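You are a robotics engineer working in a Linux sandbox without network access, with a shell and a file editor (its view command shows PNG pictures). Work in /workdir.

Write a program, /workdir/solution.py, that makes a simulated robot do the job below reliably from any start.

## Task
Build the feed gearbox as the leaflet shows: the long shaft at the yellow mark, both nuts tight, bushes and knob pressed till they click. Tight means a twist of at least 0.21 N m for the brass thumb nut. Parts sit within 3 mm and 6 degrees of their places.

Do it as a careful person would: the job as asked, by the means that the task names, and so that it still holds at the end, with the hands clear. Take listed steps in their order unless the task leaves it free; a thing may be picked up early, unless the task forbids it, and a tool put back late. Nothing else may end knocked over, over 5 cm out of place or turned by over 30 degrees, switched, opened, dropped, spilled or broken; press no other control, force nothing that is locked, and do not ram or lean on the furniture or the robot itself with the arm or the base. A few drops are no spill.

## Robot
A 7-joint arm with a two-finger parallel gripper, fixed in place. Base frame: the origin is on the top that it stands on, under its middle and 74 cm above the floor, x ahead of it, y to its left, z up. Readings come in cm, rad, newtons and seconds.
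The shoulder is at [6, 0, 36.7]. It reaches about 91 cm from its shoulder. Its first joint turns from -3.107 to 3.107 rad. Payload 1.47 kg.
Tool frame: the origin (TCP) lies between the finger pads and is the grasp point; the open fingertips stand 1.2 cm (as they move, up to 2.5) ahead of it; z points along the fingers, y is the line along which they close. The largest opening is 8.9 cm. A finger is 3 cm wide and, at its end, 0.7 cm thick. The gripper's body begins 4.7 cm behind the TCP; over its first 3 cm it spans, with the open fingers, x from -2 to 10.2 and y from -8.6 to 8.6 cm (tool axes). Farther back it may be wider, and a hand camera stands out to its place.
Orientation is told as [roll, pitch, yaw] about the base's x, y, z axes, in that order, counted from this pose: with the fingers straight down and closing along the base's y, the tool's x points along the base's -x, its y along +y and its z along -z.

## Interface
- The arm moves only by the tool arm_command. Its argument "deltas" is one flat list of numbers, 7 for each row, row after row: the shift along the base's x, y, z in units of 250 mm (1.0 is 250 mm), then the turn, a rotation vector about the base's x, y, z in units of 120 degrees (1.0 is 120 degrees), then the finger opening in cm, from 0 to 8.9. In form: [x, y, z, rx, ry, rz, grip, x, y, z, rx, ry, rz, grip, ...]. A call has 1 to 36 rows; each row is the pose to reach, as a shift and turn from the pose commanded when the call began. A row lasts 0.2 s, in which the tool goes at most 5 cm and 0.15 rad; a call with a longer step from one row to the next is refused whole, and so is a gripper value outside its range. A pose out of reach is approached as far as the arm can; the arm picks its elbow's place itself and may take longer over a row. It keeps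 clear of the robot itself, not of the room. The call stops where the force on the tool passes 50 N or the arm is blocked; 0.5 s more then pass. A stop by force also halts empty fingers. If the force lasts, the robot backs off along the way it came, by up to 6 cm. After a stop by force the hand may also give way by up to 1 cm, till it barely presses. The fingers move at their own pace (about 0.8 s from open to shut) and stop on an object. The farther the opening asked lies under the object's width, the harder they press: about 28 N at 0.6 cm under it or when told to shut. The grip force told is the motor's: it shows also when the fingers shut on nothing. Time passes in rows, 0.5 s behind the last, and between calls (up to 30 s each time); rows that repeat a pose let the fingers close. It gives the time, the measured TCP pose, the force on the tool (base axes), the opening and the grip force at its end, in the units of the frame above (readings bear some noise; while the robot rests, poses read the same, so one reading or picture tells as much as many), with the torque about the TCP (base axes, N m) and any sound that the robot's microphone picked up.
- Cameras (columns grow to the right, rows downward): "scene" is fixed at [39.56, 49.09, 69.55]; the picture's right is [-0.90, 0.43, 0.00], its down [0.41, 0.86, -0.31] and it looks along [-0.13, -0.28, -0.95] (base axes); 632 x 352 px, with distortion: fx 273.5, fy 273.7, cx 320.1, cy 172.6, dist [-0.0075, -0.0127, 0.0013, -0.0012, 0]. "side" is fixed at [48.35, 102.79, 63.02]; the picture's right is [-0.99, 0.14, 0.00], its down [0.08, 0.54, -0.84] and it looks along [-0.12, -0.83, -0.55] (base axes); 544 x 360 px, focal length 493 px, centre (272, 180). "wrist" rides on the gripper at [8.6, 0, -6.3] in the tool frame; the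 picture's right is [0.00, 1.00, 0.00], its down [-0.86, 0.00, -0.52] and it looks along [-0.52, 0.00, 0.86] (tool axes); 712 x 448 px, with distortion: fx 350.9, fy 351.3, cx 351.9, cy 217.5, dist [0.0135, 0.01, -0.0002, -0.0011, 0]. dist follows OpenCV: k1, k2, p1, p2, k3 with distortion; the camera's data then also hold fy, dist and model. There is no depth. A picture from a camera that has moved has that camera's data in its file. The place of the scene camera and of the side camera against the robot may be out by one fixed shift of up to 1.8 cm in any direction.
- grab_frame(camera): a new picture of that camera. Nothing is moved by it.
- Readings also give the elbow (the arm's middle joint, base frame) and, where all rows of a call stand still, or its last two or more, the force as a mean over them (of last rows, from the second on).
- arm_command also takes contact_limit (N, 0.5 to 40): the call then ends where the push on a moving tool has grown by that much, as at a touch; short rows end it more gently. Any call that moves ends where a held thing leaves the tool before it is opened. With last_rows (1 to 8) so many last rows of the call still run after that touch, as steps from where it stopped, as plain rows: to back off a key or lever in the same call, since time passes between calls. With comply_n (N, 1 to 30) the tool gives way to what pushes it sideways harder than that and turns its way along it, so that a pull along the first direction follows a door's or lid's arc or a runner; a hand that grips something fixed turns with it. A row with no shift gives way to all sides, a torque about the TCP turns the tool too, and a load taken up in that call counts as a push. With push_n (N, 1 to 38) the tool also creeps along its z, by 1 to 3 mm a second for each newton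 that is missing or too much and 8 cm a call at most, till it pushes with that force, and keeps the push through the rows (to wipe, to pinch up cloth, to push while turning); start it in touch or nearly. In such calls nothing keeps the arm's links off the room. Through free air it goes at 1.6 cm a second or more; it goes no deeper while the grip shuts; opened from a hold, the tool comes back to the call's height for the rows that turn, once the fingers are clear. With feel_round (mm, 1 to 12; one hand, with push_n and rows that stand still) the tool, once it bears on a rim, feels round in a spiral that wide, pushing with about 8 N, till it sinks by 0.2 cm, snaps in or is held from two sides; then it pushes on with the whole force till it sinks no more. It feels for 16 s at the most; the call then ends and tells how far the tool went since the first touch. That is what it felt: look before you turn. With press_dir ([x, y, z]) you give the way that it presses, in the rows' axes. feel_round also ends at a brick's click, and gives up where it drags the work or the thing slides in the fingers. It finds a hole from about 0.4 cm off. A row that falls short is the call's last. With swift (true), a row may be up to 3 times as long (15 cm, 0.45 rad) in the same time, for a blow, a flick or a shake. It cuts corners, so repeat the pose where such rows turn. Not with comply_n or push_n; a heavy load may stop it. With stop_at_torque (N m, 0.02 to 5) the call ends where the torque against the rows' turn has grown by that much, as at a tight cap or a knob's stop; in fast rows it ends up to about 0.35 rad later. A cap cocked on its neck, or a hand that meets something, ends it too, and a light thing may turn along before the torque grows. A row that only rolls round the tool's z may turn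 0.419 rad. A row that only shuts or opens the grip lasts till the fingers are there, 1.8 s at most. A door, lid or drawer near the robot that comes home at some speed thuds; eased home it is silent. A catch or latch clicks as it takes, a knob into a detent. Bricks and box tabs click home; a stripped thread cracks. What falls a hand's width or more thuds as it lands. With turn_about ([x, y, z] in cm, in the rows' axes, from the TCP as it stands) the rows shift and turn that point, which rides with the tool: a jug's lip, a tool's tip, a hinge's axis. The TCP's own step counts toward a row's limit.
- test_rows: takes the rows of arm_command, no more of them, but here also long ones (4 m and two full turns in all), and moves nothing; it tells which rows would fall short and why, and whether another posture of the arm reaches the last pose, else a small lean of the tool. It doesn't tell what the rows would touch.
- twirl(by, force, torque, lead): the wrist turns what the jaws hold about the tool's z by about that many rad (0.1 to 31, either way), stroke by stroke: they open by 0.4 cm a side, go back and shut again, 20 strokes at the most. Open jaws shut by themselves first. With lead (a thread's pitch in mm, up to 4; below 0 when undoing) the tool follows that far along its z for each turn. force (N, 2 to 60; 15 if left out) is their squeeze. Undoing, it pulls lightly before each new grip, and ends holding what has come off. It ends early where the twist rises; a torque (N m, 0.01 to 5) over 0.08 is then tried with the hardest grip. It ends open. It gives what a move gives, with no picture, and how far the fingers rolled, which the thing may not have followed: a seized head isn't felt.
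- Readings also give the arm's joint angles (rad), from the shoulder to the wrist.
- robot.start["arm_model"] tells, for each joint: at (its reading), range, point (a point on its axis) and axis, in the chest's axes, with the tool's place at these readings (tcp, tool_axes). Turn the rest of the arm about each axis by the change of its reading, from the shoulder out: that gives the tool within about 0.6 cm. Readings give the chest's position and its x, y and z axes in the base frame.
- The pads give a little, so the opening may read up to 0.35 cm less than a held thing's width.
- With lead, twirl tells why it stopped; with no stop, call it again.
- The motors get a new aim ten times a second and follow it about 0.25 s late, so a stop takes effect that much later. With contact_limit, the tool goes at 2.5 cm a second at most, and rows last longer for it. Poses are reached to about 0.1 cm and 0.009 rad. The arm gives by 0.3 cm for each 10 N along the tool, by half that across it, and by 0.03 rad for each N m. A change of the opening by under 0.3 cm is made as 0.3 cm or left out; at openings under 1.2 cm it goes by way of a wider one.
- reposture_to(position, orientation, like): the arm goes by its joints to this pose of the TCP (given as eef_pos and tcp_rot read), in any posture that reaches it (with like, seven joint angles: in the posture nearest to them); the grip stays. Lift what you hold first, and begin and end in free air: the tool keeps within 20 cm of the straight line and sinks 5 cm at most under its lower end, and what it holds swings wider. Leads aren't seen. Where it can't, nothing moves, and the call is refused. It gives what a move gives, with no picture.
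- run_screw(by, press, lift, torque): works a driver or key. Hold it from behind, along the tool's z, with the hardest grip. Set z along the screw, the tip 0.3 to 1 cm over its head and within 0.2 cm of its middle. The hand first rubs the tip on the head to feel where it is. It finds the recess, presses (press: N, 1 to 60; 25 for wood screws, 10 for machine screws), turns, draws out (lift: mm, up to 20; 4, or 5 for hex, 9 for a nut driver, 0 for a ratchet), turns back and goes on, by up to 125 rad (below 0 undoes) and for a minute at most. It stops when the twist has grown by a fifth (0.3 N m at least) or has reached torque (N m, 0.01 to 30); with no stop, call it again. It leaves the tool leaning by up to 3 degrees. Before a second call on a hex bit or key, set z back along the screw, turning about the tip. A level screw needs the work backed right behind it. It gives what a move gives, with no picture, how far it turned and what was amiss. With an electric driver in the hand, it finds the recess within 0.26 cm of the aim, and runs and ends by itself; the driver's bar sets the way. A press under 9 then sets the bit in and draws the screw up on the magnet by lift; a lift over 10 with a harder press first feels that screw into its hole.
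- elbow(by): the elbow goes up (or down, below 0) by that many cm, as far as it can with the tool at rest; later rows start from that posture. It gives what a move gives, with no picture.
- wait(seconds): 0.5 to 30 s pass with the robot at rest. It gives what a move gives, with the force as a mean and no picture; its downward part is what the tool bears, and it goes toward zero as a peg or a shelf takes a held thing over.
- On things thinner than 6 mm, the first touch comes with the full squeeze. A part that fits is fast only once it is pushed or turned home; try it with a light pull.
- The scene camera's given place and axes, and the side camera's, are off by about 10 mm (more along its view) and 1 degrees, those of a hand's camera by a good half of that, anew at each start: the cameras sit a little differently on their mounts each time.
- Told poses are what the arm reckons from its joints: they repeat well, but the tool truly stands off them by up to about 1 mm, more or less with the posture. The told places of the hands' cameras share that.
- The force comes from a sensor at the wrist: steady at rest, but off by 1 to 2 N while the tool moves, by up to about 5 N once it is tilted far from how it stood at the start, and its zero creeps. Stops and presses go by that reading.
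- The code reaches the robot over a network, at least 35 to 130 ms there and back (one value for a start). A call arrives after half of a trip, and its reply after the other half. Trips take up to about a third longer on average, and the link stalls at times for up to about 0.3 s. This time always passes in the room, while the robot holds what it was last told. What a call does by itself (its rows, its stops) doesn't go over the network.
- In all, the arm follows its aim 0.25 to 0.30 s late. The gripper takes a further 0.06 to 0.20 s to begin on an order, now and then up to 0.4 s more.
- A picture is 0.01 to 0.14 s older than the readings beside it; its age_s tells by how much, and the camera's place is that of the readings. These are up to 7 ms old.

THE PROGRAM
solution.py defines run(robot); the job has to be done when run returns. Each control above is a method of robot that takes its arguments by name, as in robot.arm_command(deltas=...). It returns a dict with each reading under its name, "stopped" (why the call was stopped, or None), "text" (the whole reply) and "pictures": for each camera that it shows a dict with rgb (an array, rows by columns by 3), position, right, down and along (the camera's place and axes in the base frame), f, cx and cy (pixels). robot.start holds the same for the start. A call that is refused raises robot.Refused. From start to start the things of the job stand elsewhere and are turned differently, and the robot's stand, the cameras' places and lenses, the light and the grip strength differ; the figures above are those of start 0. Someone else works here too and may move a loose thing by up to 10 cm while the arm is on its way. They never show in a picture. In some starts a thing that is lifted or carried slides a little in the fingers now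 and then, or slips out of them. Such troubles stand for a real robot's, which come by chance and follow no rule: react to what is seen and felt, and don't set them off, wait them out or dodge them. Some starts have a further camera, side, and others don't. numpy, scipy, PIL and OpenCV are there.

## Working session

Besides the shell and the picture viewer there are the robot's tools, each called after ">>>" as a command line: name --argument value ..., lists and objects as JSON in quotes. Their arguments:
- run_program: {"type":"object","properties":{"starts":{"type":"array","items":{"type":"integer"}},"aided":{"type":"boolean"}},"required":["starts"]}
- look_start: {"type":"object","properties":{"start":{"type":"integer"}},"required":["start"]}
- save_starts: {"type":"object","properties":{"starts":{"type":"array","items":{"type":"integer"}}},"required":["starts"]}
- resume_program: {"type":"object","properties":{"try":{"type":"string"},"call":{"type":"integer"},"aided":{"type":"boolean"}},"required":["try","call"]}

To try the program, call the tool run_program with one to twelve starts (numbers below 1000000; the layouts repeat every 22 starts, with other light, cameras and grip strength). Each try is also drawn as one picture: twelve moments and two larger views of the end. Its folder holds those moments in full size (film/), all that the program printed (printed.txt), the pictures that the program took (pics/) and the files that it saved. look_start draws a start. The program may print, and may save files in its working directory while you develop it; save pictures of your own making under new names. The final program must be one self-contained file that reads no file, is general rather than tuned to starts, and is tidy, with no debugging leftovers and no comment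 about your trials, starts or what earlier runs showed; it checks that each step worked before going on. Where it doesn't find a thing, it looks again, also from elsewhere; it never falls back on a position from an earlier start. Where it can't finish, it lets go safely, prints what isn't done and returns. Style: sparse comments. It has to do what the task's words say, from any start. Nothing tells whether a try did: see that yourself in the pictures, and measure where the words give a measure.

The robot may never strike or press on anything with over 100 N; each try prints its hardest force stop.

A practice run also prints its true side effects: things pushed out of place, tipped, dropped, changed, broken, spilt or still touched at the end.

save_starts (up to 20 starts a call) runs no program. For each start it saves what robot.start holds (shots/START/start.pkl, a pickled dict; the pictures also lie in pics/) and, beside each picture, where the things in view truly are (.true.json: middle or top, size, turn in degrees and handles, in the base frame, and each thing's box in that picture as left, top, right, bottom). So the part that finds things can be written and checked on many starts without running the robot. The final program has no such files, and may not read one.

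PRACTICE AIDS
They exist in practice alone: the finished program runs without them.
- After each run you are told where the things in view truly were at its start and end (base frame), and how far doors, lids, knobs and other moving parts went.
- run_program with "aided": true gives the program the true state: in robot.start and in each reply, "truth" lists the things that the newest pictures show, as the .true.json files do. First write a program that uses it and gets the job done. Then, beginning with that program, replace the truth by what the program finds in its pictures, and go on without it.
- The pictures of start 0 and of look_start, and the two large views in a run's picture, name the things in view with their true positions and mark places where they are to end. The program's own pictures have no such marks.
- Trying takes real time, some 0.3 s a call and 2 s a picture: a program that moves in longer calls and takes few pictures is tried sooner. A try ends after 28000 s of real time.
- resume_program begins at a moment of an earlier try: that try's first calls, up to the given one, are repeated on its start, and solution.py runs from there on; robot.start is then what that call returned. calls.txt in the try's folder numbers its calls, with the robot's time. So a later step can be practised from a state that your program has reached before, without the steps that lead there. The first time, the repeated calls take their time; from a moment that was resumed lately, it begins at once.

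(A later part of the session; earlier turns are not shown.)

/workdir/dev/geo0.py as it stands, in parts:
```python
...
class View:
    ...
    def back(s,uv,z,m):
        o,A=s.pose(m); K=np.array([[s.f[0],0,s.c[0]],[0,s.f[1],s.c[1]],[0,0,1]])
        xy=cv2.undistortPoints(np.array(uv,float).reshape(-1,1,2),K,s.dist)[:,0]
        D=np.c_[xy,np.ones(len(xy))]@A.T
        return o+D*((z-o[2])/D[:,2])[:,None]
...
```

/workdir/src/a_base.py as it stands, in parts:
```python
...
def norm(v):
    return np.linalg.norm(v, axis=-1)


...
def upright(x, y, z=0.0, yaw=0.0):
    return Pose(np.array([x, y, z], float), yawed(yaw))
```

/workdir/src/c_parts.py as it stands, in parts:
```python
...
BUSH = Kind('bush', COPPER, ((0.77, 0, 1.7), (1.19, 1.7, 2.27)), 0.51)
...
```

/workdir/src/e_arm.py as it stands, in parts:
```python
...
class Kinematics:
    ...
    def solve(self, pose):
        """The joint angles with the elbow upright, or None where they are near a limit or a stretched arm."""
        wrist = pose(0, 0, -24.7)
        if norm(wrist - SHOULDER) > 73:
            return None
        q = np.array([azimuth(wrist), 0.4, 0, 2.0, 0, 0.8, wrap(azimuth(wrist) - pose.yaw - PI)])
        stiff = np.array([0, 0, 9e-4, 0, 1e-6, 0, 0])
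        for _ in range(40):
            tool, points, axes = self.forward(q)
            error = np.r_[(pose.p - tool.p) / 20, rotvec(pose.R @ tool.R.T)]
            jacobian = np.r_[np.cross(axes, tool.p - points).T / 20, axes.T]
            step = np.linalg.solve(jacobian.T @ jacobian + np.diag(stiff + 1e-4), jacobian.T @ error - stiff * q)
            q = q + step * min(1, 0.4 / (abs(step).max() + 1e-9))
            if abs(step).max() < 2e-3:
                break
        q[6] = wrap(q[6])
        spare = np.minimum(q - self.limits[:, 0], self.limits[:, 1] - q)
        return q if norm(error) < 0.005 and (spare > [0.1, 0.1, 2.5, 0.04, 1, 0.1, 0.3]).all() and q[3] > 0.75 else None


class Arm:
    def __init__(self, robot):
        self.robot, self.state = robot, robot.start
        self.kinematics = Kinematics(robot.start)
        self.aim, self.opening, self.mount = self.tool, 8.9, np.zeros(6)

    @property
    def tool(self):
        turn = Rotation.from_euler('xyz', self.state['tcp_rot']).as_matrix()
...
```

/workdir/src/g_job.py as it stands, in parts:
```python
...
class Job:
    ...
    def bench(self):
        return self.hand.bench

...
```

```bash
cd /workdir; cat src/g_job.py; cat dev/tail.py dev/build.sh dev/lib.py
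```

```text
# Heights of each part's bottom: where it ends, and where it first meets its place.
Step = namedtuple('Step', 'kind at seat entry')
LOWER, UPPER, SHOULDERS = 3.34, 4.94, 6.54
TIPS = {A: 10.14, B: 8.04, C: 8.04}
STEPS = ([Step(BUSH, at, 1.07, PLATE_Z) for at in (A, B, C)]
         + [Step(kind, at, 1.14, LOWER) for kind, at in ((LONG_SHAFT, A), (SHORT_SHAFT, B), (SHORT_SHAFT, C))]
         + [Step(kind, at, LOWER, TIPS[at]) for kind, at in ((SMALL_GEAR, A), (SPACER, C), (LARGE_GEAR, B))]
         + [Step(kind, at, UPPER, TIPS[at]) for kind, at in ((SPACER, A), (SMALL_GEAR, B), (LARGE_GEAR, C))]
         + [Step(WASHER, at, SHOULDERS, TIPS[at]) for at in (A, B, C)]
         + [Step(BRIDGE, B, 7.05, TIPS[A])] + [Step(NUT, at, 8.05, 8.7) for at in STUDS] + [Step(KNOB, A, 8.3, TIPS[A])])
LOOSE = (BUSH, SPACER, NUT, KNOB, SMALL_GEAR, LARGE_GEAR, BRIDGE)
RELEASE = 0.7


class Job:
    def __init__(self, robot):
        self.arm = Arm(robot)
        self.hand = Hand(self.arm, Bench(ORIGIN))
        self.fitted = {}

    @property
    def bench(self):
        return self.hand.bench

    def find_housing(self):
        for bearing, radius in ((20, 48), (55, 48), (-15, 48), (20, 62), (90, 48), (-50, 48)):
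            axes = tool_axes(bearing * DEG + PI, 20 * DEG)
            camera = upright(*SHOULDER[:2], 48, bearing * DEG)(radius, 0, 0)
            if self.hand.travel(Pose(camera - axes @ CAMERA_IN_TOOL, axes)):
                self.arm.stay()
                view = self.arm.look()
                housing = find_housing(view)
                if housing:
                    return view, housing
        raise Trouble('the housing is nowhere to be seen')

    def calibrate(self, views):
        guesses = [(view, find_housing(view)) for view in views]
        self.arm.mount, housing, misfit = calibrate(*zip(*[pair for pair in guesses if pair[1]]))
        note('calibrated', self.arm.mount, housing.p, housing.yaw / DEG, misfit)
        for view in views:
            view.correct(self.arm.mount)
        return housing

    def survey(self):
        first, housing = self.find_housing()
        self.hand.bench = Bench(housing)
        spots = ((-24, 10), (-6, 12), (12, 12), (30, 10), (30, -8), (10, -8), (-8, -8), (-28, -8))
        views = [first] + [self.hand.look_at(housing(x, y, 0), 42) for x, y in spots]
        housing = self.calibrate(views)
        close = [self.hand.look_at(housing(0, y, PLATE_Z), away, housing.yaw + turn * DEG, pitch) for y, away, turn, pitch
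                 in ((5, 25, 180, 68), (-3, 25, 180, 68), (0, 22, 270, 59), (0, 22, 90, 64))]
        housing = self.calibrate(views + close + close)
        self.hand.bench = bench = Bench(housing)
        for part in bench.take_stock(views, LOOSE + (RACK, STRIP), housing @ upright(3, 0), 45, 30):
            (bench.parts if part.kind in LOOSE else bench.fixtures).append(part)
        for fixture in bench.fixtures:
            if fixture.kind is RACK:
                bench.parts += [Part(kind, fixture.pose @ upright(x, 0, 0.6))
                                for x, kind in ((0, LONG_SHAFT), (-4.8, SHORT_SHAFT), (4.8, SHORT_SHAFT))]
            else:
                bench.parts += [Part(WASHER, fixture.pose @ upright(x, 0, 1.9)) for x in (-5.5, 0, 5.5)]
        bench.carve(views)
        note('found', [(p.kind.name, housing.local(p.pose.p)[:2].round(1).tolist()) for p in bench.parts])

    def inspect(self, part):
        view = self.hand.look_at(part.pose(0, 0, part.kind.height), 28 if part.kind.bar else 23)
        tag('inspect', part)
        self.refit(part, view, 0.4)
        if part.kind.teeth:
            options = [part.pose @ upright(0, 0, 0, 2 * PI * i / part.kind.teeth) for i in range(2 if part.kind.teeth == 12 else 10)]
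            scores = edge_score(part.kind, options, [view])
            part.pose = options[int(scores.argmax())]
            note('hex', scores, part.pose.yaw / DEG)

    def refit(self, part, view, reach):
        if part.kind in SHAFTS:
            rack = next(fixture for fixture in self.bench.fixtures if fixture.kind is RACK)
            pose, score = fit_standing(RACK, rack.pose, [view], reach)
            pose, rack.pose = pose @ rack.pose.inverse() @ part.pose, pose
            for other in self.bench.parts:
                if other.kind in SHAFTS and other is not part and not other.fitted:
                    other.pose = pose @ part.pose.inverse() @ other.pose
            own, q = fit_standing(part.kind, pose, [view], 0.3)
            note('shaft itself', own.p - pose.p, q)
        else:
            pose, score = fit_standing(part.kind, part.pose, [view], reach)
        note('refit', part.kind.name, pose.p - part.pose.p, wrap(pose.yaw - part.pose.yaw) / DEG, score)
        part.pose = pose

    def targets(self, step, hold):
        """The poses in which the part may end, with their costs."""
        place = self.bench.housing @ upright(step.at, 0, step.seat)
        lean = math.acos(min(1, -hold.R[2, 2]))
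        if lean > (0.01 if step.kind is NUT else 17 * DEG) or (step.kind is NUT and abs(hold(0, 0, 0)[0]) > 0.1):
            return []
        if step.kind.bar:
            return [(0, place @ upright(0, 0, 0, turn)) for turn in (0, PI)]
        if step.kind.teeth:
            turns = [(yaw, self.meshing(step, yaw)) for yaw in self.shaft(step).pose.yaw + np.arange(6) * PI / 3]
            return [(abs(wrap(meshed - yaw)) * (20 if step.seat == UPPER else 1), upright(*place.p, meshed))
                    for yaw, meshed in turns]
        return [(0, place @ upright(0, 0, 0, turn)) for turn in np.arange(24) * PI / 12]

    def shaft(self, step):
        return next(part for done, part in self.fitted.items() if done.kind in SHAFTS and done.at == step.at)

    def meshing(self, step, yaw):
        """The nearest yaw at which a gear's teeth fall between those of its mate."""
        for done, mate in self.fitted.items():
            if done.kind.teeth and done.seat == step.seat and done != step:
                line = self.bench.housing.yaw + (0 if step.at > done.at else PI)
                phase = mate.kind.teeth * (mate.pose.yaw - line) + step.kind.teeth * (yaw - line - PI) - PI
                return yaw - wrap(phase) / step.kind.teeth
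        return yaw

    def pick(self, part, step):
        arm, hand, width = self.arm, self.hand, GRIPS[part.kind][0]
        self.inspect(part)
        grasp = hand.plan_grasp(part, lambda hold: min(12, hand.placing(part, hold, self.targets(step, hold), RELEASE)[0]), [])
        if not grasp:
            raise Trouble('no grasp')
        on_part = part.pose.inverse() @ grasp.tool
        way = (grasp.hover.p - grasp.tool.p) / (grasp.hover.p - grasp.tool.p)[2]
        note('grasp', part.kind.name, grasp.tool.p, grasp.tool.yaw / DEG, math.acos(min(1, -grasp.tool.R[2, 2])) / DEG, grasp.opening)
        if not hand.travel(grasp.hover):
            raise Trouble('no way')
        arm.grip(grasp.opening)
        self.refit(part, arm.look(), 0.32)
        tag('hover', part)
        above = part.kind.height - GRIPS[part.kind][1] + 1.2
        arm.move((part.pose @ on_part).moved(way * above), contact_limit=6)
        self.refit(part, arm.look(), 0.24)
        tag('near', part)
        arm.move((part.pose @ on_part).moved(way * above))
        if not arm.move(part.pose @ on_part, 0.4, contact_limit=4):
            raise Trouble('touched')
        arm.grip(width - 0.8)
        if abs(arm.width - width + 0.1) > 0.3:
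            raise Trouble('missed')
        hand.held, hand.hold = part, on_part.inverse()
        arm.look()
        tag('gripped', Part(part.kind, arm.tool @ hand.hold))
        arm.move(arm.aim.moved(way * above), 1.0)
        arm.move(arm.aim.moved(way * (grasp.hover.p[2] - arm.aim.p[2])))

    def sink(self, z, step=0.2, limit=5):
        """Lowers the held part till its bottom is at z or it touches. Returns the height of its bottom."""
        arm = self.arm
        arm.move(arm.aim.moved(UP * (z - (arm.aim @ self.hand.hold).p[2])), step, contact_limit=limit)
        now = (arm.tool @ self.hand.hold).p
        note('sink', z, now[2], self.bench.housing.local(now)[:2], arm.state['force'])
        return now[2]

    def let_go(self):
        arm = self.arm
        arm.grip(GRIPS[self.hand.held.kind][0] + RELEASE)
        self.hand.held = None
        arm.move(arm.aim.moved(UP * 1.5), 0.75)
        arm.move(arm.aim.moved(UP * (HOVER + 2.5 - arm.aim.p[2])))

    def bring(self, targets):
        arm, hand = self.arm, self.hand
        _, target, tool = hand.placing(hand.held, hand.hold, targets, RELEASE)
        if not tool:
            return None
        if not hand.travel(tool.moved(UP * (HOVER - target.p[2]))):
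            raise Trouble('no way')
        arm.stay()
        arm.look()
        tag('held', Part(hand.held.kind, arm.tool @ hand.hold))
        return target

    def park(self):
        part, bench = self.hand.held, self.bench
        room = np.min([distance(bench.cells, shape) for shape in bench.solids(part)], 0)
        room = np.minimum(np.minimum(room, bench.top), bench.lookup(bench.room, bench.cells))
        far = norm(bench.cells[..., :2] - SHOULDER[:2])
        cost = -np.minimum(room, 7) + 0.02 * norm(bench.cells - bench.housing.p) + 0.3 * np.maximum(abs(far - 45) - 12, 0)
        spot = bench.cells.reshape(-1, 3)[cost.argmin()]
        target = self.bring([(0, upright(*spot, turn)) for turn in np.arange(24) * PI / 12])
        self.sink(1.0, 2, 8)
        self.sink(-0.3, 0.15, 3)
        part.pose = target
        self.let_go()

    def press_home(self, part, top):
        arm = self.arm
        axes = tool_axes(self.bench.housing.yaw + PI)
        tool = Pose(np.r_[part.pose.p[:2], top + fingertip(0)], axes)
        arm.grip(0)
        if norm(rotvec(axes @ arm.aim.R.T)) > 0.01:
            self.hand.travel(tool.moved(UP * (HOVER - top)))
        arm.move(tool.moved(UP * 1.2), contact_limit=8)
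        arm.move(tool.moved(UP * -0.1), 0.15, contact_limit=3)
        for force in (15, 25, 35):
            arm.stay(5, push_n=force)
            note('press', force, arm.tool.p[2] - fingertip(0), arm.state['force'], arm.clicked)
            if arm.clicked:
                break
        arm.move(tool.moved(UP * (HOVER - top)))

    def do(self, step):
        arm, hand = self.arm, self.hand
        part = min((p for p in self.bench.parts if p.kind is step.kind and not p.fitted),
                   key=lambda p: norm(p.pose.p - self.bench.housing.p))
        for _ in range(3):
            self.pick(part, step)
            target = self.bring(self.targets(step, hand.hold))
            if target:
                break
            self.park()
        if step.kind.teeth:
            turn = wrap(self.shaft(step).pose.yaw - target.yaw, PI / 3)
            arm.move(upright(*(arm.aim @ hand.hold).p, target.yaw + turn) @ hand.hold.inverse())
            note('turn', turn / DEG)
        self.sink(step.entry + 0.5, 2, 8)
        arm.look()
        tag('entry', Part(part.kind, arm.tool @ hand.hold))
        if step.kind.teeth:
            self.sink(step.seat + 1.3)
            arm.move(upright(*(arm.aim @ hand.hold).p, target.yaw) @ hand.hold.inverse())
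            self.shaft(step).pose = upright(*self.shaft(step).pose.p, target.yaw)
        z = self.sink(step.seat + (0.3 if step.kind is WASHER else -0.3))
        part.pose, part.fitted, self.fitted[step] = target, True, part
        if step.kind is NUT:
            for _ in range(3):
                arm.state = arm.robot.twirl(by=31, force=15, torque=0.3, lead=1.25)
                arm.aim = arm.tool
                note(arm.state['text'])
                break
        self.let_go()
        if step.kind in (BUSH, KNOB):
            self.press_home(part, step.seat + step.kind.height)
        arm.look()
        tag('done', part)


import pickle, traceback, time
LOG = open('log.txt', 'w'); META = []; COUNT = [0]
KINDS = {k.name: k for k in list(GRIPS) + [RACK, STRIP]}
def fmt(x):
    if isinstance(x, np.ndarray): return str(np.round(x.astype(float), 3 if abs(x).max() < 2 else 2).tolist())
    if isinstance(x, (float, np.floating)): return f'{x:.2f}'
    return str(x)
def note(*a): LOG.write('   ' + ' '.join(map(fmt, a)) + '\n'); LOG.flush()
def tag(name, part):
    META[-1].update(tag=name, kind=part.kind.name, pose=(part.pose.p, part.pose.R)); pickle.dump(META, open('meta.pkl', 'wb'))
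class Proxy:
    def __init__(s, r): s.r = r; s.start = r.start; s.Refused = r.Refused
    def __getattr__(s, n):
        def call(**k):
            try: o = getattr(s.r, n)(**k)
            except s.r.Refused as e: LOG.write(f'REFUSED {n} {e}\n'); raise
            COUNT[0] += 1
            if n == 'grab_frame':
                a = JOB.arm
                META.append(dict(pic={x: y for x, y in o['pictures']['wrist'].items() if x != 'rgb'}, png=cv2.imencode('.png', o['pictures']['wrist']['rgb'])[1], tool=(a.tool.p, a.tool.R), w=a.width, mount=a.mount, tag='', call=COUNT[0]))
                LOG.write(f'#{COUNT[0]} look {len(META) - 1}\n')
            else:
                extra = [l for l in o['text'].split('\n') if not l.startswith(('clock', 'eef_pos', 'tcp_rot', 'force', 'mean force', 'wrist_torque', 'gripper_width', 'grip_force', 'joint angles', 'elbow', 'chest', 'joints allow', 'stops so far'))]
                opts = {x: y for x, y in k.items() if x not in ('deltas', 'position', 'orientation', 'like')}
                LOG.write(f"#{COUNT[0]} {n[:4]} {opts or ''} t{o['clock']:.0f} p{o['eef_pos']} yaw{o['tcp_rot'][2] / DEG:.1f} F{o['force']} Tz{o['wrist_torque'][2]} w{o['gripper_width']} {' | '.join(extra)}\n")
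            LOG.flush()
            return o
        return call
class Pk(pickle.Pickler):
    def persistent_id(s, o):
        if isinstance(o, Kind): return ('k', o.name)
        if isinstance(o, Proxy): return ('r', '')
        if isinstance(o, type) and o.__name__ in ('Pose', 'Step', 'Part', 'Job', 'Arm', 'Hand', 'Bench', 'Kinematics', 'Grasp'): return ('c', o.__name__)
class Up(pickle.Unpickler):
    def persistent_load(s, i): return KINDS[i[1]] if i[0] == 'k' else s.robot if i[0] == 'r' else globals()[i[1]]
def snapshot(i):
    st = JOB.arm.state; JOB.arm.state = {k: v for k, v in st.items() if k != 'pictures'}
    Pk(open(f'state{i}.pkl', 'wb')).dump((JOB, COUNT[0])); JOB.arm.state = st
    LOG.write(f'==== step {i} {STEPS[i].kind.name if i < len(STEPS) else "end"} after call {COUNT[0]}\n')
def run(robot):
    global JOB
    robot = Proxy(robot); t0 = time.process_time()
    try:
        if RESUME:
            u = Up(open(f'/workdir/runs/{RESUME}/state{FIRST}.pkl', 'rb')); u.robot = robot; JOB, COUNT[0] = u.load()
        else:
            JOB = Job(robot); JOB.survey()
        for i in range(FIRST, LAST):
            snapshot(i); JOB.do(STEPS[i])
        snapshot(LAST)
    except Exception:
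        LOG.write(traceback.format_exc()); print(traceback.format_exc()[-400:])
    pickle.dump(META, open('meta.pkl', 'wb'))
    print('cpu', round(time.process_time() - t0))
#!/bin/bash
# build.sh LAST [RUN FIRST]
cd /workdir; cat src/*.py > solution.py; echo "LAST=$1; RESUME='$2'; FIRST=${3:-0}" >> solution.py; cat dev/tail.py >> solution.py
python -m pyflakes solution.py 2>/dev/null; [ -n "$2" ] && grep "==== step $3 " runs/$2/log.txt; true
import glob,pickle,sys,time
exec(''.join(open(f).read() for f in sorted(glob.glob('/workdir/src/*.py'))))
S=[1,2,4,6,7,8,13,14,15,16,18,19]
def load(s,mount=None):
    sh=pickle.load(open(f'/workdir/runs/007_start{s}/shots.pkl','rb'))
    return [View(x['pic'],Pose(x['p'],x['R']),x['w'],np.zeros(6) if mount is None else mount) for x in sh],sh
def truth(sh):
    T={}
    for x in sh:
        for t in x.get('truth',[]): T[(t['name'],tuple(t['centre']))]=t
    return list(T.values())
def save(name,im): cv2.imwrite('/workdir/v/'+name+'.png',np.clip(im,0,255).astype(np.uint8)[...,::-1] if im.ndim==3 else np.clip(im,0,255).astype(np.uint8))
def tile(ims,cols):
    h=max(i.shape[0] for i in ims); w=max(i.shape[1] for i in ims)
    ims=[np.pad(i if i.ndim==3 else np.dstack([i]*3),((0,h-i.shape[0]+2),(0,w-i.shape[1]+2),(0,0))) for i in ims]
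    while len(ims)%cols: ims.append(ims[0]*0)
    return np.vstack([np.hstack(ims[j:j+cols]) for j in range(0,len(ims),cols)])
def loadcal(s):
    m,p,y=pickle.load(open('/workdir/dev/cal.pkl','rb'))[s]
    V,sh=load(s,m); return V,sh,upright(p[0],p[1],0,y)
M0=np.array([0.3994,0.404,0.7947,-0.0063,0.0003,-0.006])
def loadrun(path,m=M0):
    sh=pickle.load(open(f'/workdir/runs/{path}/shots.pkl','rb'))
    return [View(x['pic'],Pose(x['p'],x['R']),x['w'],m) for x in sh]
def ortho(w,pose,hx,hy,z,k=60,gamma=.7,grid=True):
    u,v=np.meshgrid(np.arange(-hx*k,hx*k+1)/k,np.arange(hy*k,-hy*k-1,-1)/k)
    im=255*(np.clip(w.sample(w.rgb,w.project(pose(np.dstack([u,v,0*u+z])))),0,255)/255)**gamma
    im=np.ascontiguousarray(im)
    if grid:
        for x in np.arange(-int(hx),hx+.01,.5):
            for y in np.arange(-int(hy),hy+.01,.5): cv2.circle(im,(int(round((x+hx)*k)),int(round((hy-y)*k))),1 if (x%1 or y%1) else 2,(0,255,255),-1)
    return im
def vert(w,p,hx,z0,z1,k=60,gamma=.7):
    d=w.camera.p-np.r_[p[:2],0]; s=np.array([-d[1],d[0],0])/math.hypot(*d[:2])
    u,v=np.meshgrid(np.arange(-hx*k,hx*k+1)/k,np.arange(z1*k,z0*k-1,-1)/k)
    P=np.r_[p[:2],0]+u[...,None]*s+v[...,None]*UP
    im=np.ascontiguousarray(255*(np.clip(w.sample(w.rgb,w.project(P)),0,255)/255)**gamma)
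    for x in np.arange(-int(hx),hx+.01,.5):
        for y in np.arange(math.ceil(z0),z1+.01,.5): cv2.circle(im,(int(round((x+hx)*k)),int(round((z1-y)*k))),1 if (x%1 or y%1) else 2,(0,255,255),-1)
    return im
```

```bash
cd /workdir; python - <<'E'
import re
s=open('src/e_arm.py').read()
old=s[s.index("        return q if norm(error)"):s.index("class Arm:")]
new='''        easy = (spare > [0.1, 0.1, 2.5, 0.04, 1, 0.1, 0.3]).all() and q[1] > -0.7 and q[3] > 0.75
        return q if easy and norm(error) < 0.005 else None


'''
s=s.replace(old,new).replace("or None where they are near a limit or a stretched arm.","or None near a limit or with the arm stretched or leaning back.")
open('src/e_arm.py','w').write(s)
E
dev/build.sh 6; cat dev/c12.py
```

```text
exec(open('/workdir/dev/lib.py').read())
import os
class Rb: pass
for s in S:
    V,sh,H=loadcal(s); W=V[4:]+V[:1]
    f=f'dev/bench{s}.pkl'; K={k.name:k for k in list(GRIPS)+[RACK,STRIP]}
    b=Bench(H)
    if not os.path.exists(f):
        F=b.take_stock(W,(BUSH,SPACER,NUT,KNOB,SMALL_GEAR,LARGE_GEAR,BRIDGE,RACK,STRIP),H@upright(3,0),45,30)
        pickle.dump([(p.kind.name,p.pose.p,p.pose.R) for p in F],open(f,'wb'))
    F=[Part(K[n],Pose(p,R)) for n,p,R in pickle.load(open(f,'rb'))]
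    b.fixtures=[p for p in F if p.kind in(RACK,STRIP)]; b.parts=[p for p in F if p not in b.fixtures]
    R=[p for p in F if p.kind is RACK][0]
    b.parts+=[Part(k,R.pose@upright(x,0,.6)) for x,k in((0,LONG_SHAFT),(-4.8,SHORT_SHAFT),(4.8,SHORT_SHAFT))]
    R=[p for p in F if p.kind is STRIP][0]
    b.parts+=[Part(WASHER,R.pose@upright(x,0,1.9)) for x in(-5.5,0,5.5)]
    b.carve(W)
    rb=Rb(); rb.start=pickle.load(open(f'shots/{s}/start.pkl','rb')); h=Hand(Arm(rb),b); t0=time.time(); print(s,end=' ')
    order=[BUSH,LONG_SHAFT,SHORT_SHAFT,SMALL_GEAR,SPACER,LARGE_GEAR,WASHER,BRIDGE,NUT,KNOB]
    for p in sorted(b.parts,key=lambda p:order.index(p.kind)):
        g=h.plan_grasp(p,lambda hold:0,[])
        if g is None: print(p.kind.name,'NONE',H.local(p.pose.p).round(),end=' | ')
        else:
            t=math.acos(min(1,-g.tool.R[2,2]))/DEG; c=h.clearance(g.tool,g.opening,p); off=g.tool.local(p.pose(0,0,GRIPS[p.kind][1]))[0]
            if t>1 or c<.5 or abs(off)>.1: print(p.kind.name,H.local(p.pose.p)[:2].round().astype(int),f't{t:.0f} c{c:.2f} o{off:.1f}',end=' | ')
        b.parts.remove(p)
    print(round(time.time()-t0,1))
```

>>> run_program --starts '[0]'

```text
start 0: the program ran to its end; ended at 273 s after 108 calls; force stops 0; side effects: none; picture: runs/009_start0/film.png
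truly, at the start (base frame, cm): long gear shaft middle [62.2, 33.2, 5.1], turned -135.0 degrees; shaft washer middle [32.5, 3.5, 2.1], turned -135.0 degrees; short gear shaft middle [65.6, 36.6, 4.0], turned -135.0 degrees; shaft washer middle [28.6, -0.3, 2.1], turned -135.0 degrees; short gear shaft middle [58.8, 29.9, 4.0], turned -135.0 degrees; shaft washer middle [24.7, -4.2, 2.1], turned -135.0 degrees; small gear middle [26.5, 18.8, 0.8], turned -117.0 degrees; large gear middle [18.2, 5.5, 0.8], turned -172.0 degrees; small gear middle [48.3, 35.8, 0.8], turned 136.0 degrees; large gear middle [37.9, 7.8, 0.8], turned -36.0 degrees; gear spacer middle [44.4, 19.3, 0.8], turned -43.0 degrees; gear spacer middle [54.4, 17.6, 0.8], turned 134.0 degrees; gear bridge middle [32.4, 33.4, 0.5], turned -162.0 degrees; flanged bush middle [68.9, 46.2, 1.2], turned 105.0 degrees; flanged bush middle [57.7, 38.2, 1.2], turned -163.0 degrees; flanged bush middle [48.9, 23.5, 1.2], turned 72.0 degrees
truly, at the end (base frame, cm): long gear shaft middle [62.2, 33.2, 5.1], turned -135.0 degrees; shaft washer middle [32.5, 3.5, 2.1], turned -135.0 degrees; short gear shaft middle [65.6, 36.6, 4.0], turned -135.0 degrees; shaft washer middle [28.6, -0.3, 2.1], turned -135.0 degrees; short gear shaft middle [58.8, 29.9, 4.0], turned -135.0 degrees; shaft washer middle [24.7, -4.2, 2.1], turned -135.0 degrees; small gear middle [26.5, 18.8, 0.8], turned -117.0 degrees; large gear middle [18.2, 5.5, 0.8], turned -172.0 degrees; small gear middle [48.3, 35.8, 0.8], turned 136.0 degrees; large gear middle [37.9, 7.8, 0.8], turned -36.0 degrees; gear spacer middle [44.4, 19.3, 0.8], turned -43.0 degrees; gear spacer middle [54.4, 17.6, 0.8], turned 134.0 degrees; gear bridge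 middle [32.4, 33.4, 0.5], turned -162.0 degrees; flanged bush middle [68.9, 46.2, 1.2], turned 105.0 degrees; flanged bush middle [57.7, 38.2, 1.2], turned -163.0 degrees; flanged bush middle [47.7, 11.7, 1.2], turned 131.0 degrees
ost recent call last):
  File "solution.py", line 1158, in run
    snapshot(i); JOB.do(STEPS[i])
                 ~~~~~~^^^^^^^^^^
  File "solution.py", line 1102, in do
    self.let_go()
    ~~~~~~~~~~~^^
  File "solution.py", line 1027, in let_go
    arm.grip(GRIPS[self.hand.held.kind][0] + RELEASE)
                   ^^^^^^^^^^^^^^^^^^^
AttributeError: 'NoneType' object has no attribute 'kind'

cpu 130
```

```bash
cd /workdir; cat runs/009_start0/log.txt | cut -c1-220
```

```text
#1 repo  t3 p[45.55, 14.32, 39.2] yaw-160.2 F[0.0, -0.1, -0.1] Tz-0.01 w8.87 
#2 arm_  t4 p[45.54, 14.38, 39.16] yaw-160.0 F[0.0, -0.2, -0.1] Tz0.0 w8.87 
#3 look 0
#4 repo  t8 p[19.19, 13.55, 32.43] yaw2.6 F[0.1, 0.1, -0.3] Tz0.01 w8.87 
#5 arm_  t9 p[19.2, 13.55, 32.44] yaw2.5 F[0.1, 0.1, -0.3] Tz0.01 w8.87 
#6 look 1
#7 repo  t11 p[28.76, 24.83, 32.5] yaw-68.6 F[0.3, -1.0, -0.5] Tz0.0 w8.87 
#8 arm_  t12 p[28.76, 24.82, 32.52] yaw-68.5 F[0.2, -0.8, -0.4] Tz-0.01 w8.87 
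#9 look 2
#10 repo  t15 p[38.7, 37.96, 32.5] yaw-130.7 F[0.2, -0.3, -0.2] Tz0.01 w8.87 
#11 arm_  t16 p[38.7, 37.93, 32.51] yaw-130.7 F[0.1, -0.4, -0.2] Tz0.01 w8.87 
#12 look 3
#13 repo  t17 p[52.88, 49.3, 32.49] yaw-133.5 F[0.4, -0.7, 0.0] Tz0.04 w8.87 
#14 arm_  t18 p[52.83, 49.24, 32.51] yaw-133.6 F[0.4, -0.3, -0.4] Tz0.03 w8.87 
#15 look 4
#16 repo  t20 p[65.06, 36.84, 32.51] yaw-147.9 F[0.3, 0.1, -0.1] Tz-0.01 w8.87 
#17 arm_  t21 p[65.03, 36.94, 32.48] yaw-147.8 F[0.3, -0.3, -0.2] Tz0.02 w8.87 
#18 look 5
#19 repo  t22 p[50.65, 23.15, 32.53] yaw-152.9 F[0.1, -0.1, 0.1] Tz-0.01 w8.87 
#20 arm_  t23 p[50.62, 23.15, 32.5] yaw-152.8 F[0.1, 0.1, 0.0] Tz-0.02 w8.87 
#21 look 6
#22 repo  t26 p[39.82, 9.04, 32.46] yaw-100.9 F[0.5, -0.5, -0.8] Tz0.03 w8.87 
#23 arm_  t27 p[39.84, 9.05, 32.47] yaw-100.9 F[0.5, -0.4, -0.8] Tz0.03 w8.87 
#24 look 7
#25 repo  t29 p[27.69, -4.63, 32.51] yaw-56.1 F[0.2, -0.6, -0.7] Tz-0.01 w8.87 
#26 arm_  t30 p[27.71, -4.62, 32.51] yaw-56.1 F[0.3, -0.5, -0.8] Tz0.01 w8.87 
#27 look 8
   calibrated [0.431, 0.394, 0.76, -0.007, 0.0, -0.007] [39.87, 22.3, 0.0] 45.01 0.11
#28 repo  t34 p[37.71, 27.21, 18.31] yaw-134.8 F[0.4, -0.4, 0.0] Tz0.01 w8.87 
#29 arm_  t36 p[37.7, 27.2, 18.3] yaw-134.9 F[0.4, -0.4, -0.1] Tz0.01 w8.87 
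#30 look 9
#31 repo  t37 p[43.3, 21.64, 18.34] yaw-134.8 F[-0.1, -0.1, -0.1] Tz-0.01 w8.87 
#32 arm_  t39 p[43.42, 21.55, 18.33] yaw-134.9 F[0.1, -0.3, 0.0] Tz-0.01 w8.87 
#33 look 10
#34 repo  t42 p[37.84, 24.26, 15.17] yaw-45.2 F[0.2, 0.1, -0.1] Tz-0.01 w8.87 
#35 arm_  t43 p[37.86, 24.26, 15.18] yaw-45.3 F[0.2, 0.1, 0.0] Tz-0.01 w8.87 
#36 look 11
#37 repo  t47 p[41.08, 21.1, 15.38] yaw134.9 F[0.4, -0.2, 0.1] Tz-0.01 w8.87 
#38 arm_  t48 p[41.1, 21.11, 15.39] yaw135.0 F[0.5, -0.1, 0.1] Tz-0.01 w8.87 
#39 look 12
   calibrated [0.346, 0.411, 0.773, -0.006, 0.002, -0.007] [39.87, 22.31, 0.0] 45.01 0.11
   found [('large gear', [-11.7, -8.8]), ('large gear', [-27.3, 3.5]), ('bridge', [2.5, 13.2]), ('spacer', [1.0, -5.2]), ('knob', [-21.4, 11.5]), ('spacer', [6.9, -13.5]), ('thumb nut', [-12.5, 14.2]), ('bush', [7.1, -5.
==== step 0 bush after call 39
#40 repo  t74 p[45.6, 21.76, 15.68] yaw-151.4 F[0.0, 0.1, -0.1] Tz-0.03 w8.87 
#41 arm_  t75 p[45.6, 21.77, 15.68] yaw-151.5 F[0.1, 0.0, -0.2] Tz-0.02 w8.87 
#42 look 13
   refit bush [0.005, -0.02, 0.0] 0.00 0.87
   grasp bush [49.02, 23.29, 4.21] 140.00 8.00 3.50
#43 repo  t108 p[49.07, 23.3, 16.74] yaw140.1 F[-0.1, -0.1, 0.1] Tz-0.02 w8.87 
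#44 arm_  t109 p[49.07, 23.31, 16.74] yaw140.2 F[0.0, 0.1, 0.1] Tz-0.02 w3.49 
#45 look 14
   refit bush [-0.005, 0.025, 0.0] 0.00 0.84
#46 arm_ {'contact_limit': 6} t115 p[48.98, 23.36, 6.12] yaw140.2 F[-0.3, -0.1, 0.1] Tz-0.02 w3.49 
#47 look 15
   refit bush [0.035, -0.055, 0.0] 0.00 0.74
#48 arm_  t116 p[49.03, 23.21, 6.1] yaw140.2 F[-0.3, -0.2, 0.0] Tz0.0 w3.49 
#49 arm_ {'contact_limit': 4} t118 p[49.05, 23.23, 4.24] yaw140.2 F[-0.1, -0.2, 0.1] Tz-0.01 w3.49 
#50 arm_  t120 p[49.06, 23.24, 4.24] yaw140.2 F[0.1, -0.2, 0.4] Tz-0.02 w2.4 
#51 look 16
#52 arm_  t121 p[49.07, 23.26, 6.06] yaw140.2 F[-0.1, 0.0, -0.5] Tz-0.01 w2.4 
#53 arm_  t123 p[49.05, 23.24, 16.68] yaw140.2 F[-0.1, 0.2, -0.3] Tz-0.02 w2.4 
#54 repo  t126 p[47.94, 11.82, 16.74] yaw-160.1 F[-0.2, 0.0, -0.3] Tz-0.01 w2.4 
#55 arm_  t127 p[47.95, 11.83, 16.74] yaw-160.2 F[-0.2, 0.0, -0.2] Tz-0.01 w2.4 
#56 look 17
#57 arm_ {'contact_limit': 8} t132 p[47.94, 11.81, 5.17] yaw-160.2 F[0.0, -0.2, -0.4] Tz0.0 w2.4 
   sink 1.00 0.96 [-2.01, -13.0] [0.0, -0.2, -0.4]
#58 arm_ {'contact_limit': 3} t135 p[47.96, 11.83, 4.24] yaw-160.2 F[0.3, -0.5, 0.6] Tz-0.01 w2.4 stopped in row 9: the force on the tool changed by as much as was asked; the commanded pose now lies on the row's line, as
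   sink -0.30 0.03 [-1.98, -13.0] [0.3, -0.5, 0.6]
#59 arm_  t136 p[47.96, 11.83, 4.24] yaw-160.2 F[0.3, -0.3, 0.3] Tz-0.01 w3.08 
#60 arm_  t138 p[47.9, 11.81, 5.73] yaw-160.2 F[-0.2, -0.3, -0.2] Tz-0.02 w3.08 
#61 arm_  t139 p[47.89, 11.84, 14.99] yaw-160.2 F[0.0, 0.0, -0.1] Tz-0.02 w3.08 
#62 repo  t141 p[44.2, 10.7, 15.67] yaw-164.3 F[0.6, -0.3, 0.0] Tz0.0 w3.08 
#63 arm_  t142 p[44.21, 10.72, 15.66] yaw-164.2 F[0.5, -0.2, 0.1] Tz-0.01 w3.08 
#64 look 18
   refit bush [-0.07, 0.005, 0.0] 0.00 0.83
   grasp bush [47.58, 11.71, 4.14] -160.00 0.00 3.50
#65 repo  t174 p[47.58, 11.73, 16.6] yaw-159.9 F[0.0, 0.0, 0.2] Tz-0.01 w3.08 
#66 arm_  t175 p[47.58, 11.73, 16.59] yaw-159.9 F[0.1, -0.1, 0.0] Tz-0.01 w3.49 
#67 look 19
   refit bush [0.025, 0.01, 0.0] 0.00 0.76
#68 arm_ {'contact_limit': 6} t180 p[47.58, 11.66, 5.98] yaw-159.9 F[0.3, -0.2, 0.4] Tz-0.01 w3.49 
#69 look 20
   refit bush [0.015, -0.02, 0.0] 0.00 0.63
#70 arm_  t181 p[47.58, 11.66, 5.99] yaw-159.9 F[0.2, -0.3, 0.4] Tz-0.01 w3.49 
#71 arm_ {'contact_limit': 4} t183 p[47.59, 11.69, 4.13] yaw-159.9 F[-0.3, -0.2, 0.4] Tz-0.01 w3.49 
#72 arm_  t185 p[47.59, 11.69, 4.14] yaw-159.9 F[-0.4, -0.3, 0.6] Tz-0.01 w2.4 
#73 look 21
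#74 arm_  t186 p[47.63, 11.72, 5.95] yaw-159.9 F[-0.1, -0.5, -0.4] Tz-0.01 w2.4 
#75 arm_  t188 p[47.55, 11.67, 16.69] yaw-159.9 F[-0.2, -0.3, -0.4] Tz-0.01 w2.4 
#76 repo  t189 p[47.69, 11.7, 16.62] yaw-159.9 F[0.0, -0.3, -0.3] Tz-0.01 w2.4 
#77 arm_  t190 p[47.68, 11.7, 16.63] yaw-159.9 F[0.0, -0.3, -0.3] Tz-0.01 w2.4 
#78 look 22
#79 arm_ {'contact_limit': 8} t196 p[47.63, 11.67, 5.15] yaw-159.9 F[0.3, -0.2, 0.0] Tz-0.01 w2.4 
   sink 1.00 1.01 [-2.04, -13.01] [0.3, -0.2, 0.0]
#80 arm_ {'contact_limit': 3} t198 p[47.69, 11.73, 4.15] yaw-159.9 F[0.2, -0.2, 0.6] Tz-0.01 w2.4 stopped in row 9: the force on the tool changed by as much as was asked; the commanded pose now lies on the row's line, as
   sink -0.30 0.01 [-1.96, -13.01] [0.2, -0.2, 0.6]
#81 arm_  t199 p[47.69, 11.73, 4.15] yaw-159.9 F[0.2, -0.2, 0.2] Tz-0.01 w3.08 
#82 arm_  t201 p[47.67, 11.71, 5.6] yaw-159.9 F[-0.2, -0.3, 0.0] Tz-0.01 w3.08 
#83 arm_  t202 p[47.62, 11.7, 14.97] yaw-159.9 F[0.0, 0.0, 0.1] Tz-0.02 w3.08 
#84 repo  t204 p[44.2, 10.72, 15.69] yaw-164.4 F[0.5, -0.4, 0.3] Tz0.02 w3.08 
#85 arm_  t205 p[44.22, 10.71, 15.68] yaw-164.4 F[0.5, -0.3, 0.4] Tz0.01 w3.08 
#86 look 23
   refit bush [0.005, 0.045, 0.0] 0.00 0.84
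   grasp bush [47.66, 11.75, 4.14] -160.00 0.00 3.50
#87 repo  t237 p[47.66, 11.73, 16.61] yaw-160.0 F[0.4, -0.4, 0.2] Tz-0.02 w3.08 
#88 arm_  t238 p[47.66, 11.73, 16.61] yaw-160.0 F[0.3, -0.3, 0.1] Tz-0.01 w3.49 
#89 look 24
   refit bush [-0.015, 0.035, 0.0] 0.00 0.77
#90 arm_ {'contact_limit': 6} t244 p[47.62, 11.78, 5.97] yaw-160.0 F[0.3, -0.2, 0.3] Tz-0.02 w3.49 
#91 look 25
   refit bush [0.03, -0.035, 0.0] 0.00 0.65
#92 arm_  t245 p[47.61, 11.77, 5.98] yaw-160.0 F[0.2, -0.2, 0.4] Tz-0.02 w3.49 
#93 arm_ {'contact_limit': 4} t247 p[47.69, 11.76, 4.13] yaw-160.0 F[0.4, -0.2, 0.2] Tz-0.01 w3.49 
#94 arm_  t248 p[47.68, 11.76, 4.14] yaw-160.0 F[0.3, -0.1, 0.3] Tz-0.01 w2.4 
#95 look 26
#96 arm_  t250 p[47.67, 11.8, 6.04] yaw-160.0 F[0.2, -0.2, -0.6] Tz-0.01 w2.4 
#97 arm_  t251 p[47.59, 11.74, 16.66] yaw-160.0 F[0.3, -0.6, -0.2] Tz-0.02 w2.4 
#98 repo  t253 p[47.59, 11.74, 16.64] yaw-160.0 F[0.4, -0.5, -0.2] Tz-0.01 w2.4 
#99 arm_  t254 p[47.59, 11.74, 16.64] yaw-160.0 F[0.4, -0.5, -0.3] Tz-0.02 w2.4 
#100 look 27
#101 arm_ {'contact_limit': 8} t259 p[47.62, 11.72, 5.13] yaw-160.0 F[0.1, 0.0, -0.2] Tz-0.01 w2.4 
   sink 1.00 0.99 [-2.02, -12.98] [0.1, 0.0, -0.2]
#102 arm_ {'contact_limit': 3} t262 p[47.65, 11.72, 4.13] yaw-160.0 F[0.3, -0.1, 0.7] Tz0.0 w2.4 stopped in row 9: the force on the tool changed by as much as was asked; the commanded pose now lies on the row's line, as 
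   sink -0.30 -0.01 [-2.0, -13.0] [0.3, -0.1, 0.7]
#103 arm_  t263 p[47.65, 11.73, 4.13] yaw-160.0 F[0.2, 0.1, 0.7] Tz-0.01 w3.08 
#104 arm_  t265 p[47.64, 11.71, 5.62] yaw-160.0 F[0.2, -0.1, 0.3] Tz-0.02 w3.08 
#105 arm_  t266 p[47.63, 11.71, 15.03] yaw-160.0 F[0.2, -0.1, 0.2] Tz-0.01 w3.08 
#106 arm_ {'contact_limit': 8} t270 p[47.64, 11.71, 7.24] yaw-160.0 F[0.1, -0.4, 0.3] Tz-0.01 w3.08 
   sink 3.10 3.10 [-2.01, -13.0] [0.1, -0.4, 0.3]
#107 look 28
#108 arm_ {'contact_limit': 5} t273 p[47.7, 11.77, 4.92] yaw-160.0 F[0.1, -0.3, 0.2] Tz-0.02 w3.08 
   sink 0.77 0.78 [-1.93, -13.0] [0.1, -0.3, 0.2]
Traceback (most recent call last):
  File "solution.py", line 1158, in run
    snapshot(i); JOB.do(STEPS[i])
                 ~~~~~~^^^^^^^^^^
  File "solution.py", line 1102, in do
    self.let_go()
    ~~~~~~~~~~~^^
  File "solution.py", line 1027, in let_go
    arm.grip(GRIPS[self.hand.held.kind][0] + RELEASE)
                   ^^^^^^^^^^^^^^^^^^^
AttributeError: 'NoneType' object has no attribute 'kind'
```

View /workdir/runs/009_start0/film.png

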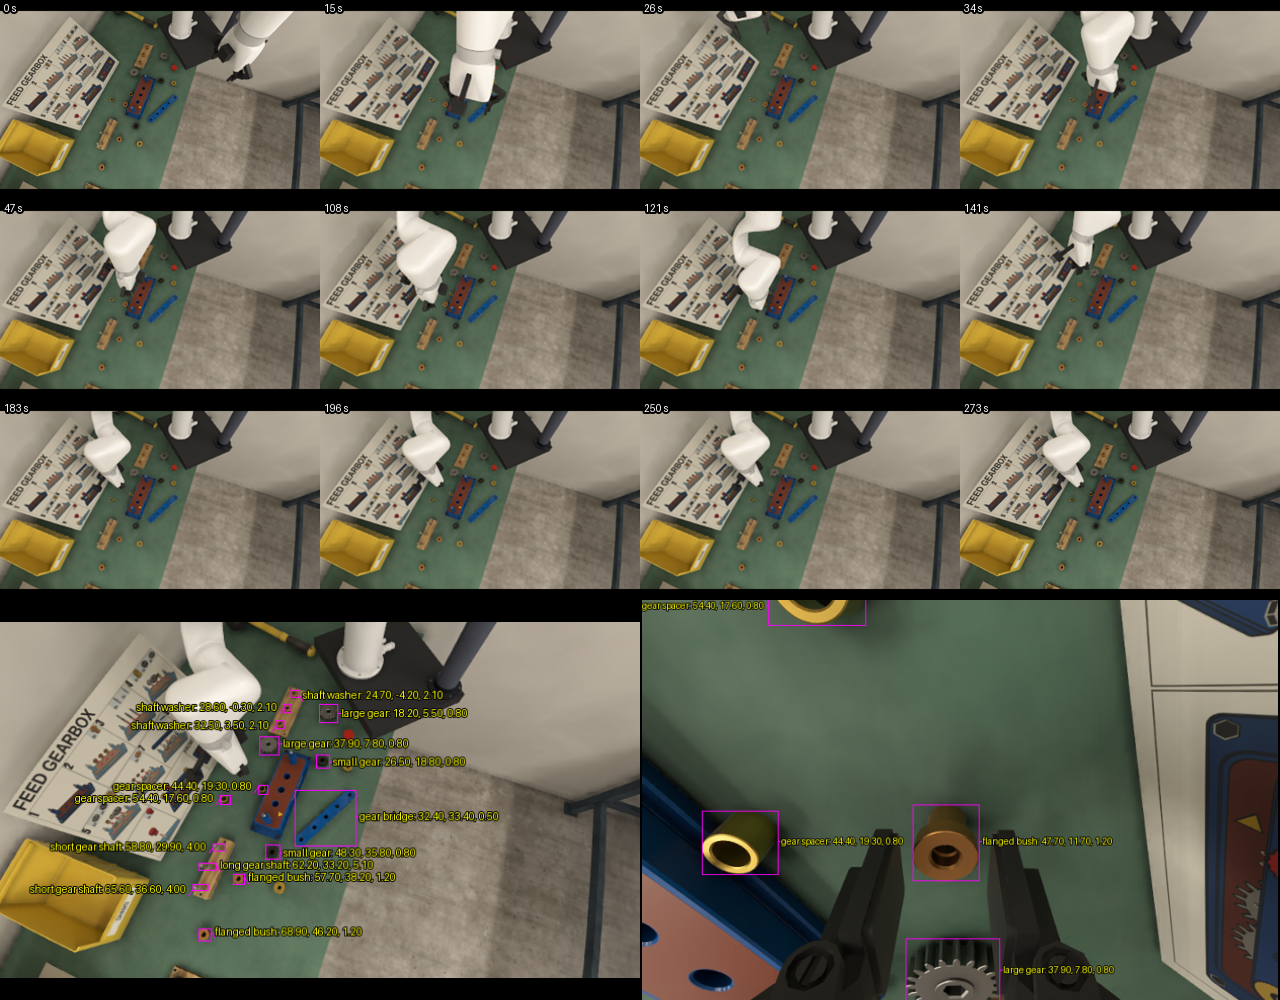

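```bash
cd /workdir; python - <<'E'
s=open('src/g_job.py').read()
s=s.replace("        place = self.bench.housing @ upright(step.at, 0, step.seat)\n","        place = self.bench.housing @ upright(step.at, 0, step.seat + (0.3 if step.kind is BUSH else 0))\n")
open('src/g_job.py','w').write(s)
E
dev/build.sh 9 009_start0 0
```

```text
==== step 0 bush after call 39
```

>>> resume_program --try "009_start0" --call 39

```text
start 0: the program ran to its end; ended at 524 s after 266 calls; force stops 0; side effects: none; picture: runs/010_start0/film.png
truly, at the start (base frame, cm): long gear shaft middle [62.2, 33.2, 5.1], turned -135.0 degrees; shaft washer middle [32.5, 3.5, 2.1], turned -135.0 degrees; short gear shaft middle [65.6, 36.6, 4.0], turned -135.0 degrees; shaft washer middle [28.6, -0.3, 2.1], turned -135.0 degrees; short gear shaft middle [58.8, 29.9, 4.0], turned -135.0 degrees; shaft washer middle [24.7, -4.2, 2.1], turned -135.0 degrees; small gear middle [26.5, 18.8, 0.8], turned -117.0 degrees; large gear middle [18.2, 5.5, 0.8], turned -172.0 degrees; small gear middle [48.3, 35.8, 0.8], turned 136.0 degrees; large gear middle [37.9, 7.8, 0.8], turned -36.0 degrees; gear spacer middle [44.4, 19.3, 0.8], turned -43.0 degrees; gear spacer middle [54.4, 17.6, 0.8], turned 134.0 degrees; gear bridge middle [32.4, 33.4, 0.5], turned -162.0 degrees; flanged bush middle [68.9, 46.2, 1.2], turned 105.0 degrees; flanged bush middle [57.7, 38.2, 1.2], turned -163.0 degrees; flanged bush middle [48.9, 23.5, 1.2], turned 72.0 degrees
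truly, at the end (base frame, cm): long gear shaft middle [42.7, 25.1, 5.5], turned -120.0 degrees; shaft washer middle [32.5, 3.5, 2.1], turned -135.0 degrees; short gear shaft middle [37.1, 19.5, 4.4], turned -120.0 degrees; shaft washer middle [28.6, -0.3, 2.1], turned -135.0 degrees; short gear shaft middle [39.9, 22.3, 4.5], turned -126.0 degrees; shaft washer middle [24.7, -4.2, 2.1], turned -135.0 degrees; small gear middle [42.7, 25.1, 4.1], turned 120.0 degrees; large gear middle [18.2, 5.5, 0.8], turned -172.0 degrees; small gear middle [48.3, 35.8, 0.8], turned 136.0 degrees; large gear middle [39.9, 22.3, 4.1], turned -9.0 degrees; gear spacer middle [37.1, 19.5, 4.1], turned 32.0 degrees; gear spacer middle [54.4, 17.6, 0.8], turned 134.0 degrees; gear bridge middle [32.4, 33.4, 0.5], turned -162.0 degrees; flanged bush middle [37.1, 19.5, 2.2], turned 104.0 degrees; flanged bush middle [39.9, 22.3, 2.2], turned -133.0 degrees; flanged bush middle [42.8, 25.1, 2.2], turned 153.0 degrees
cpu 80
```

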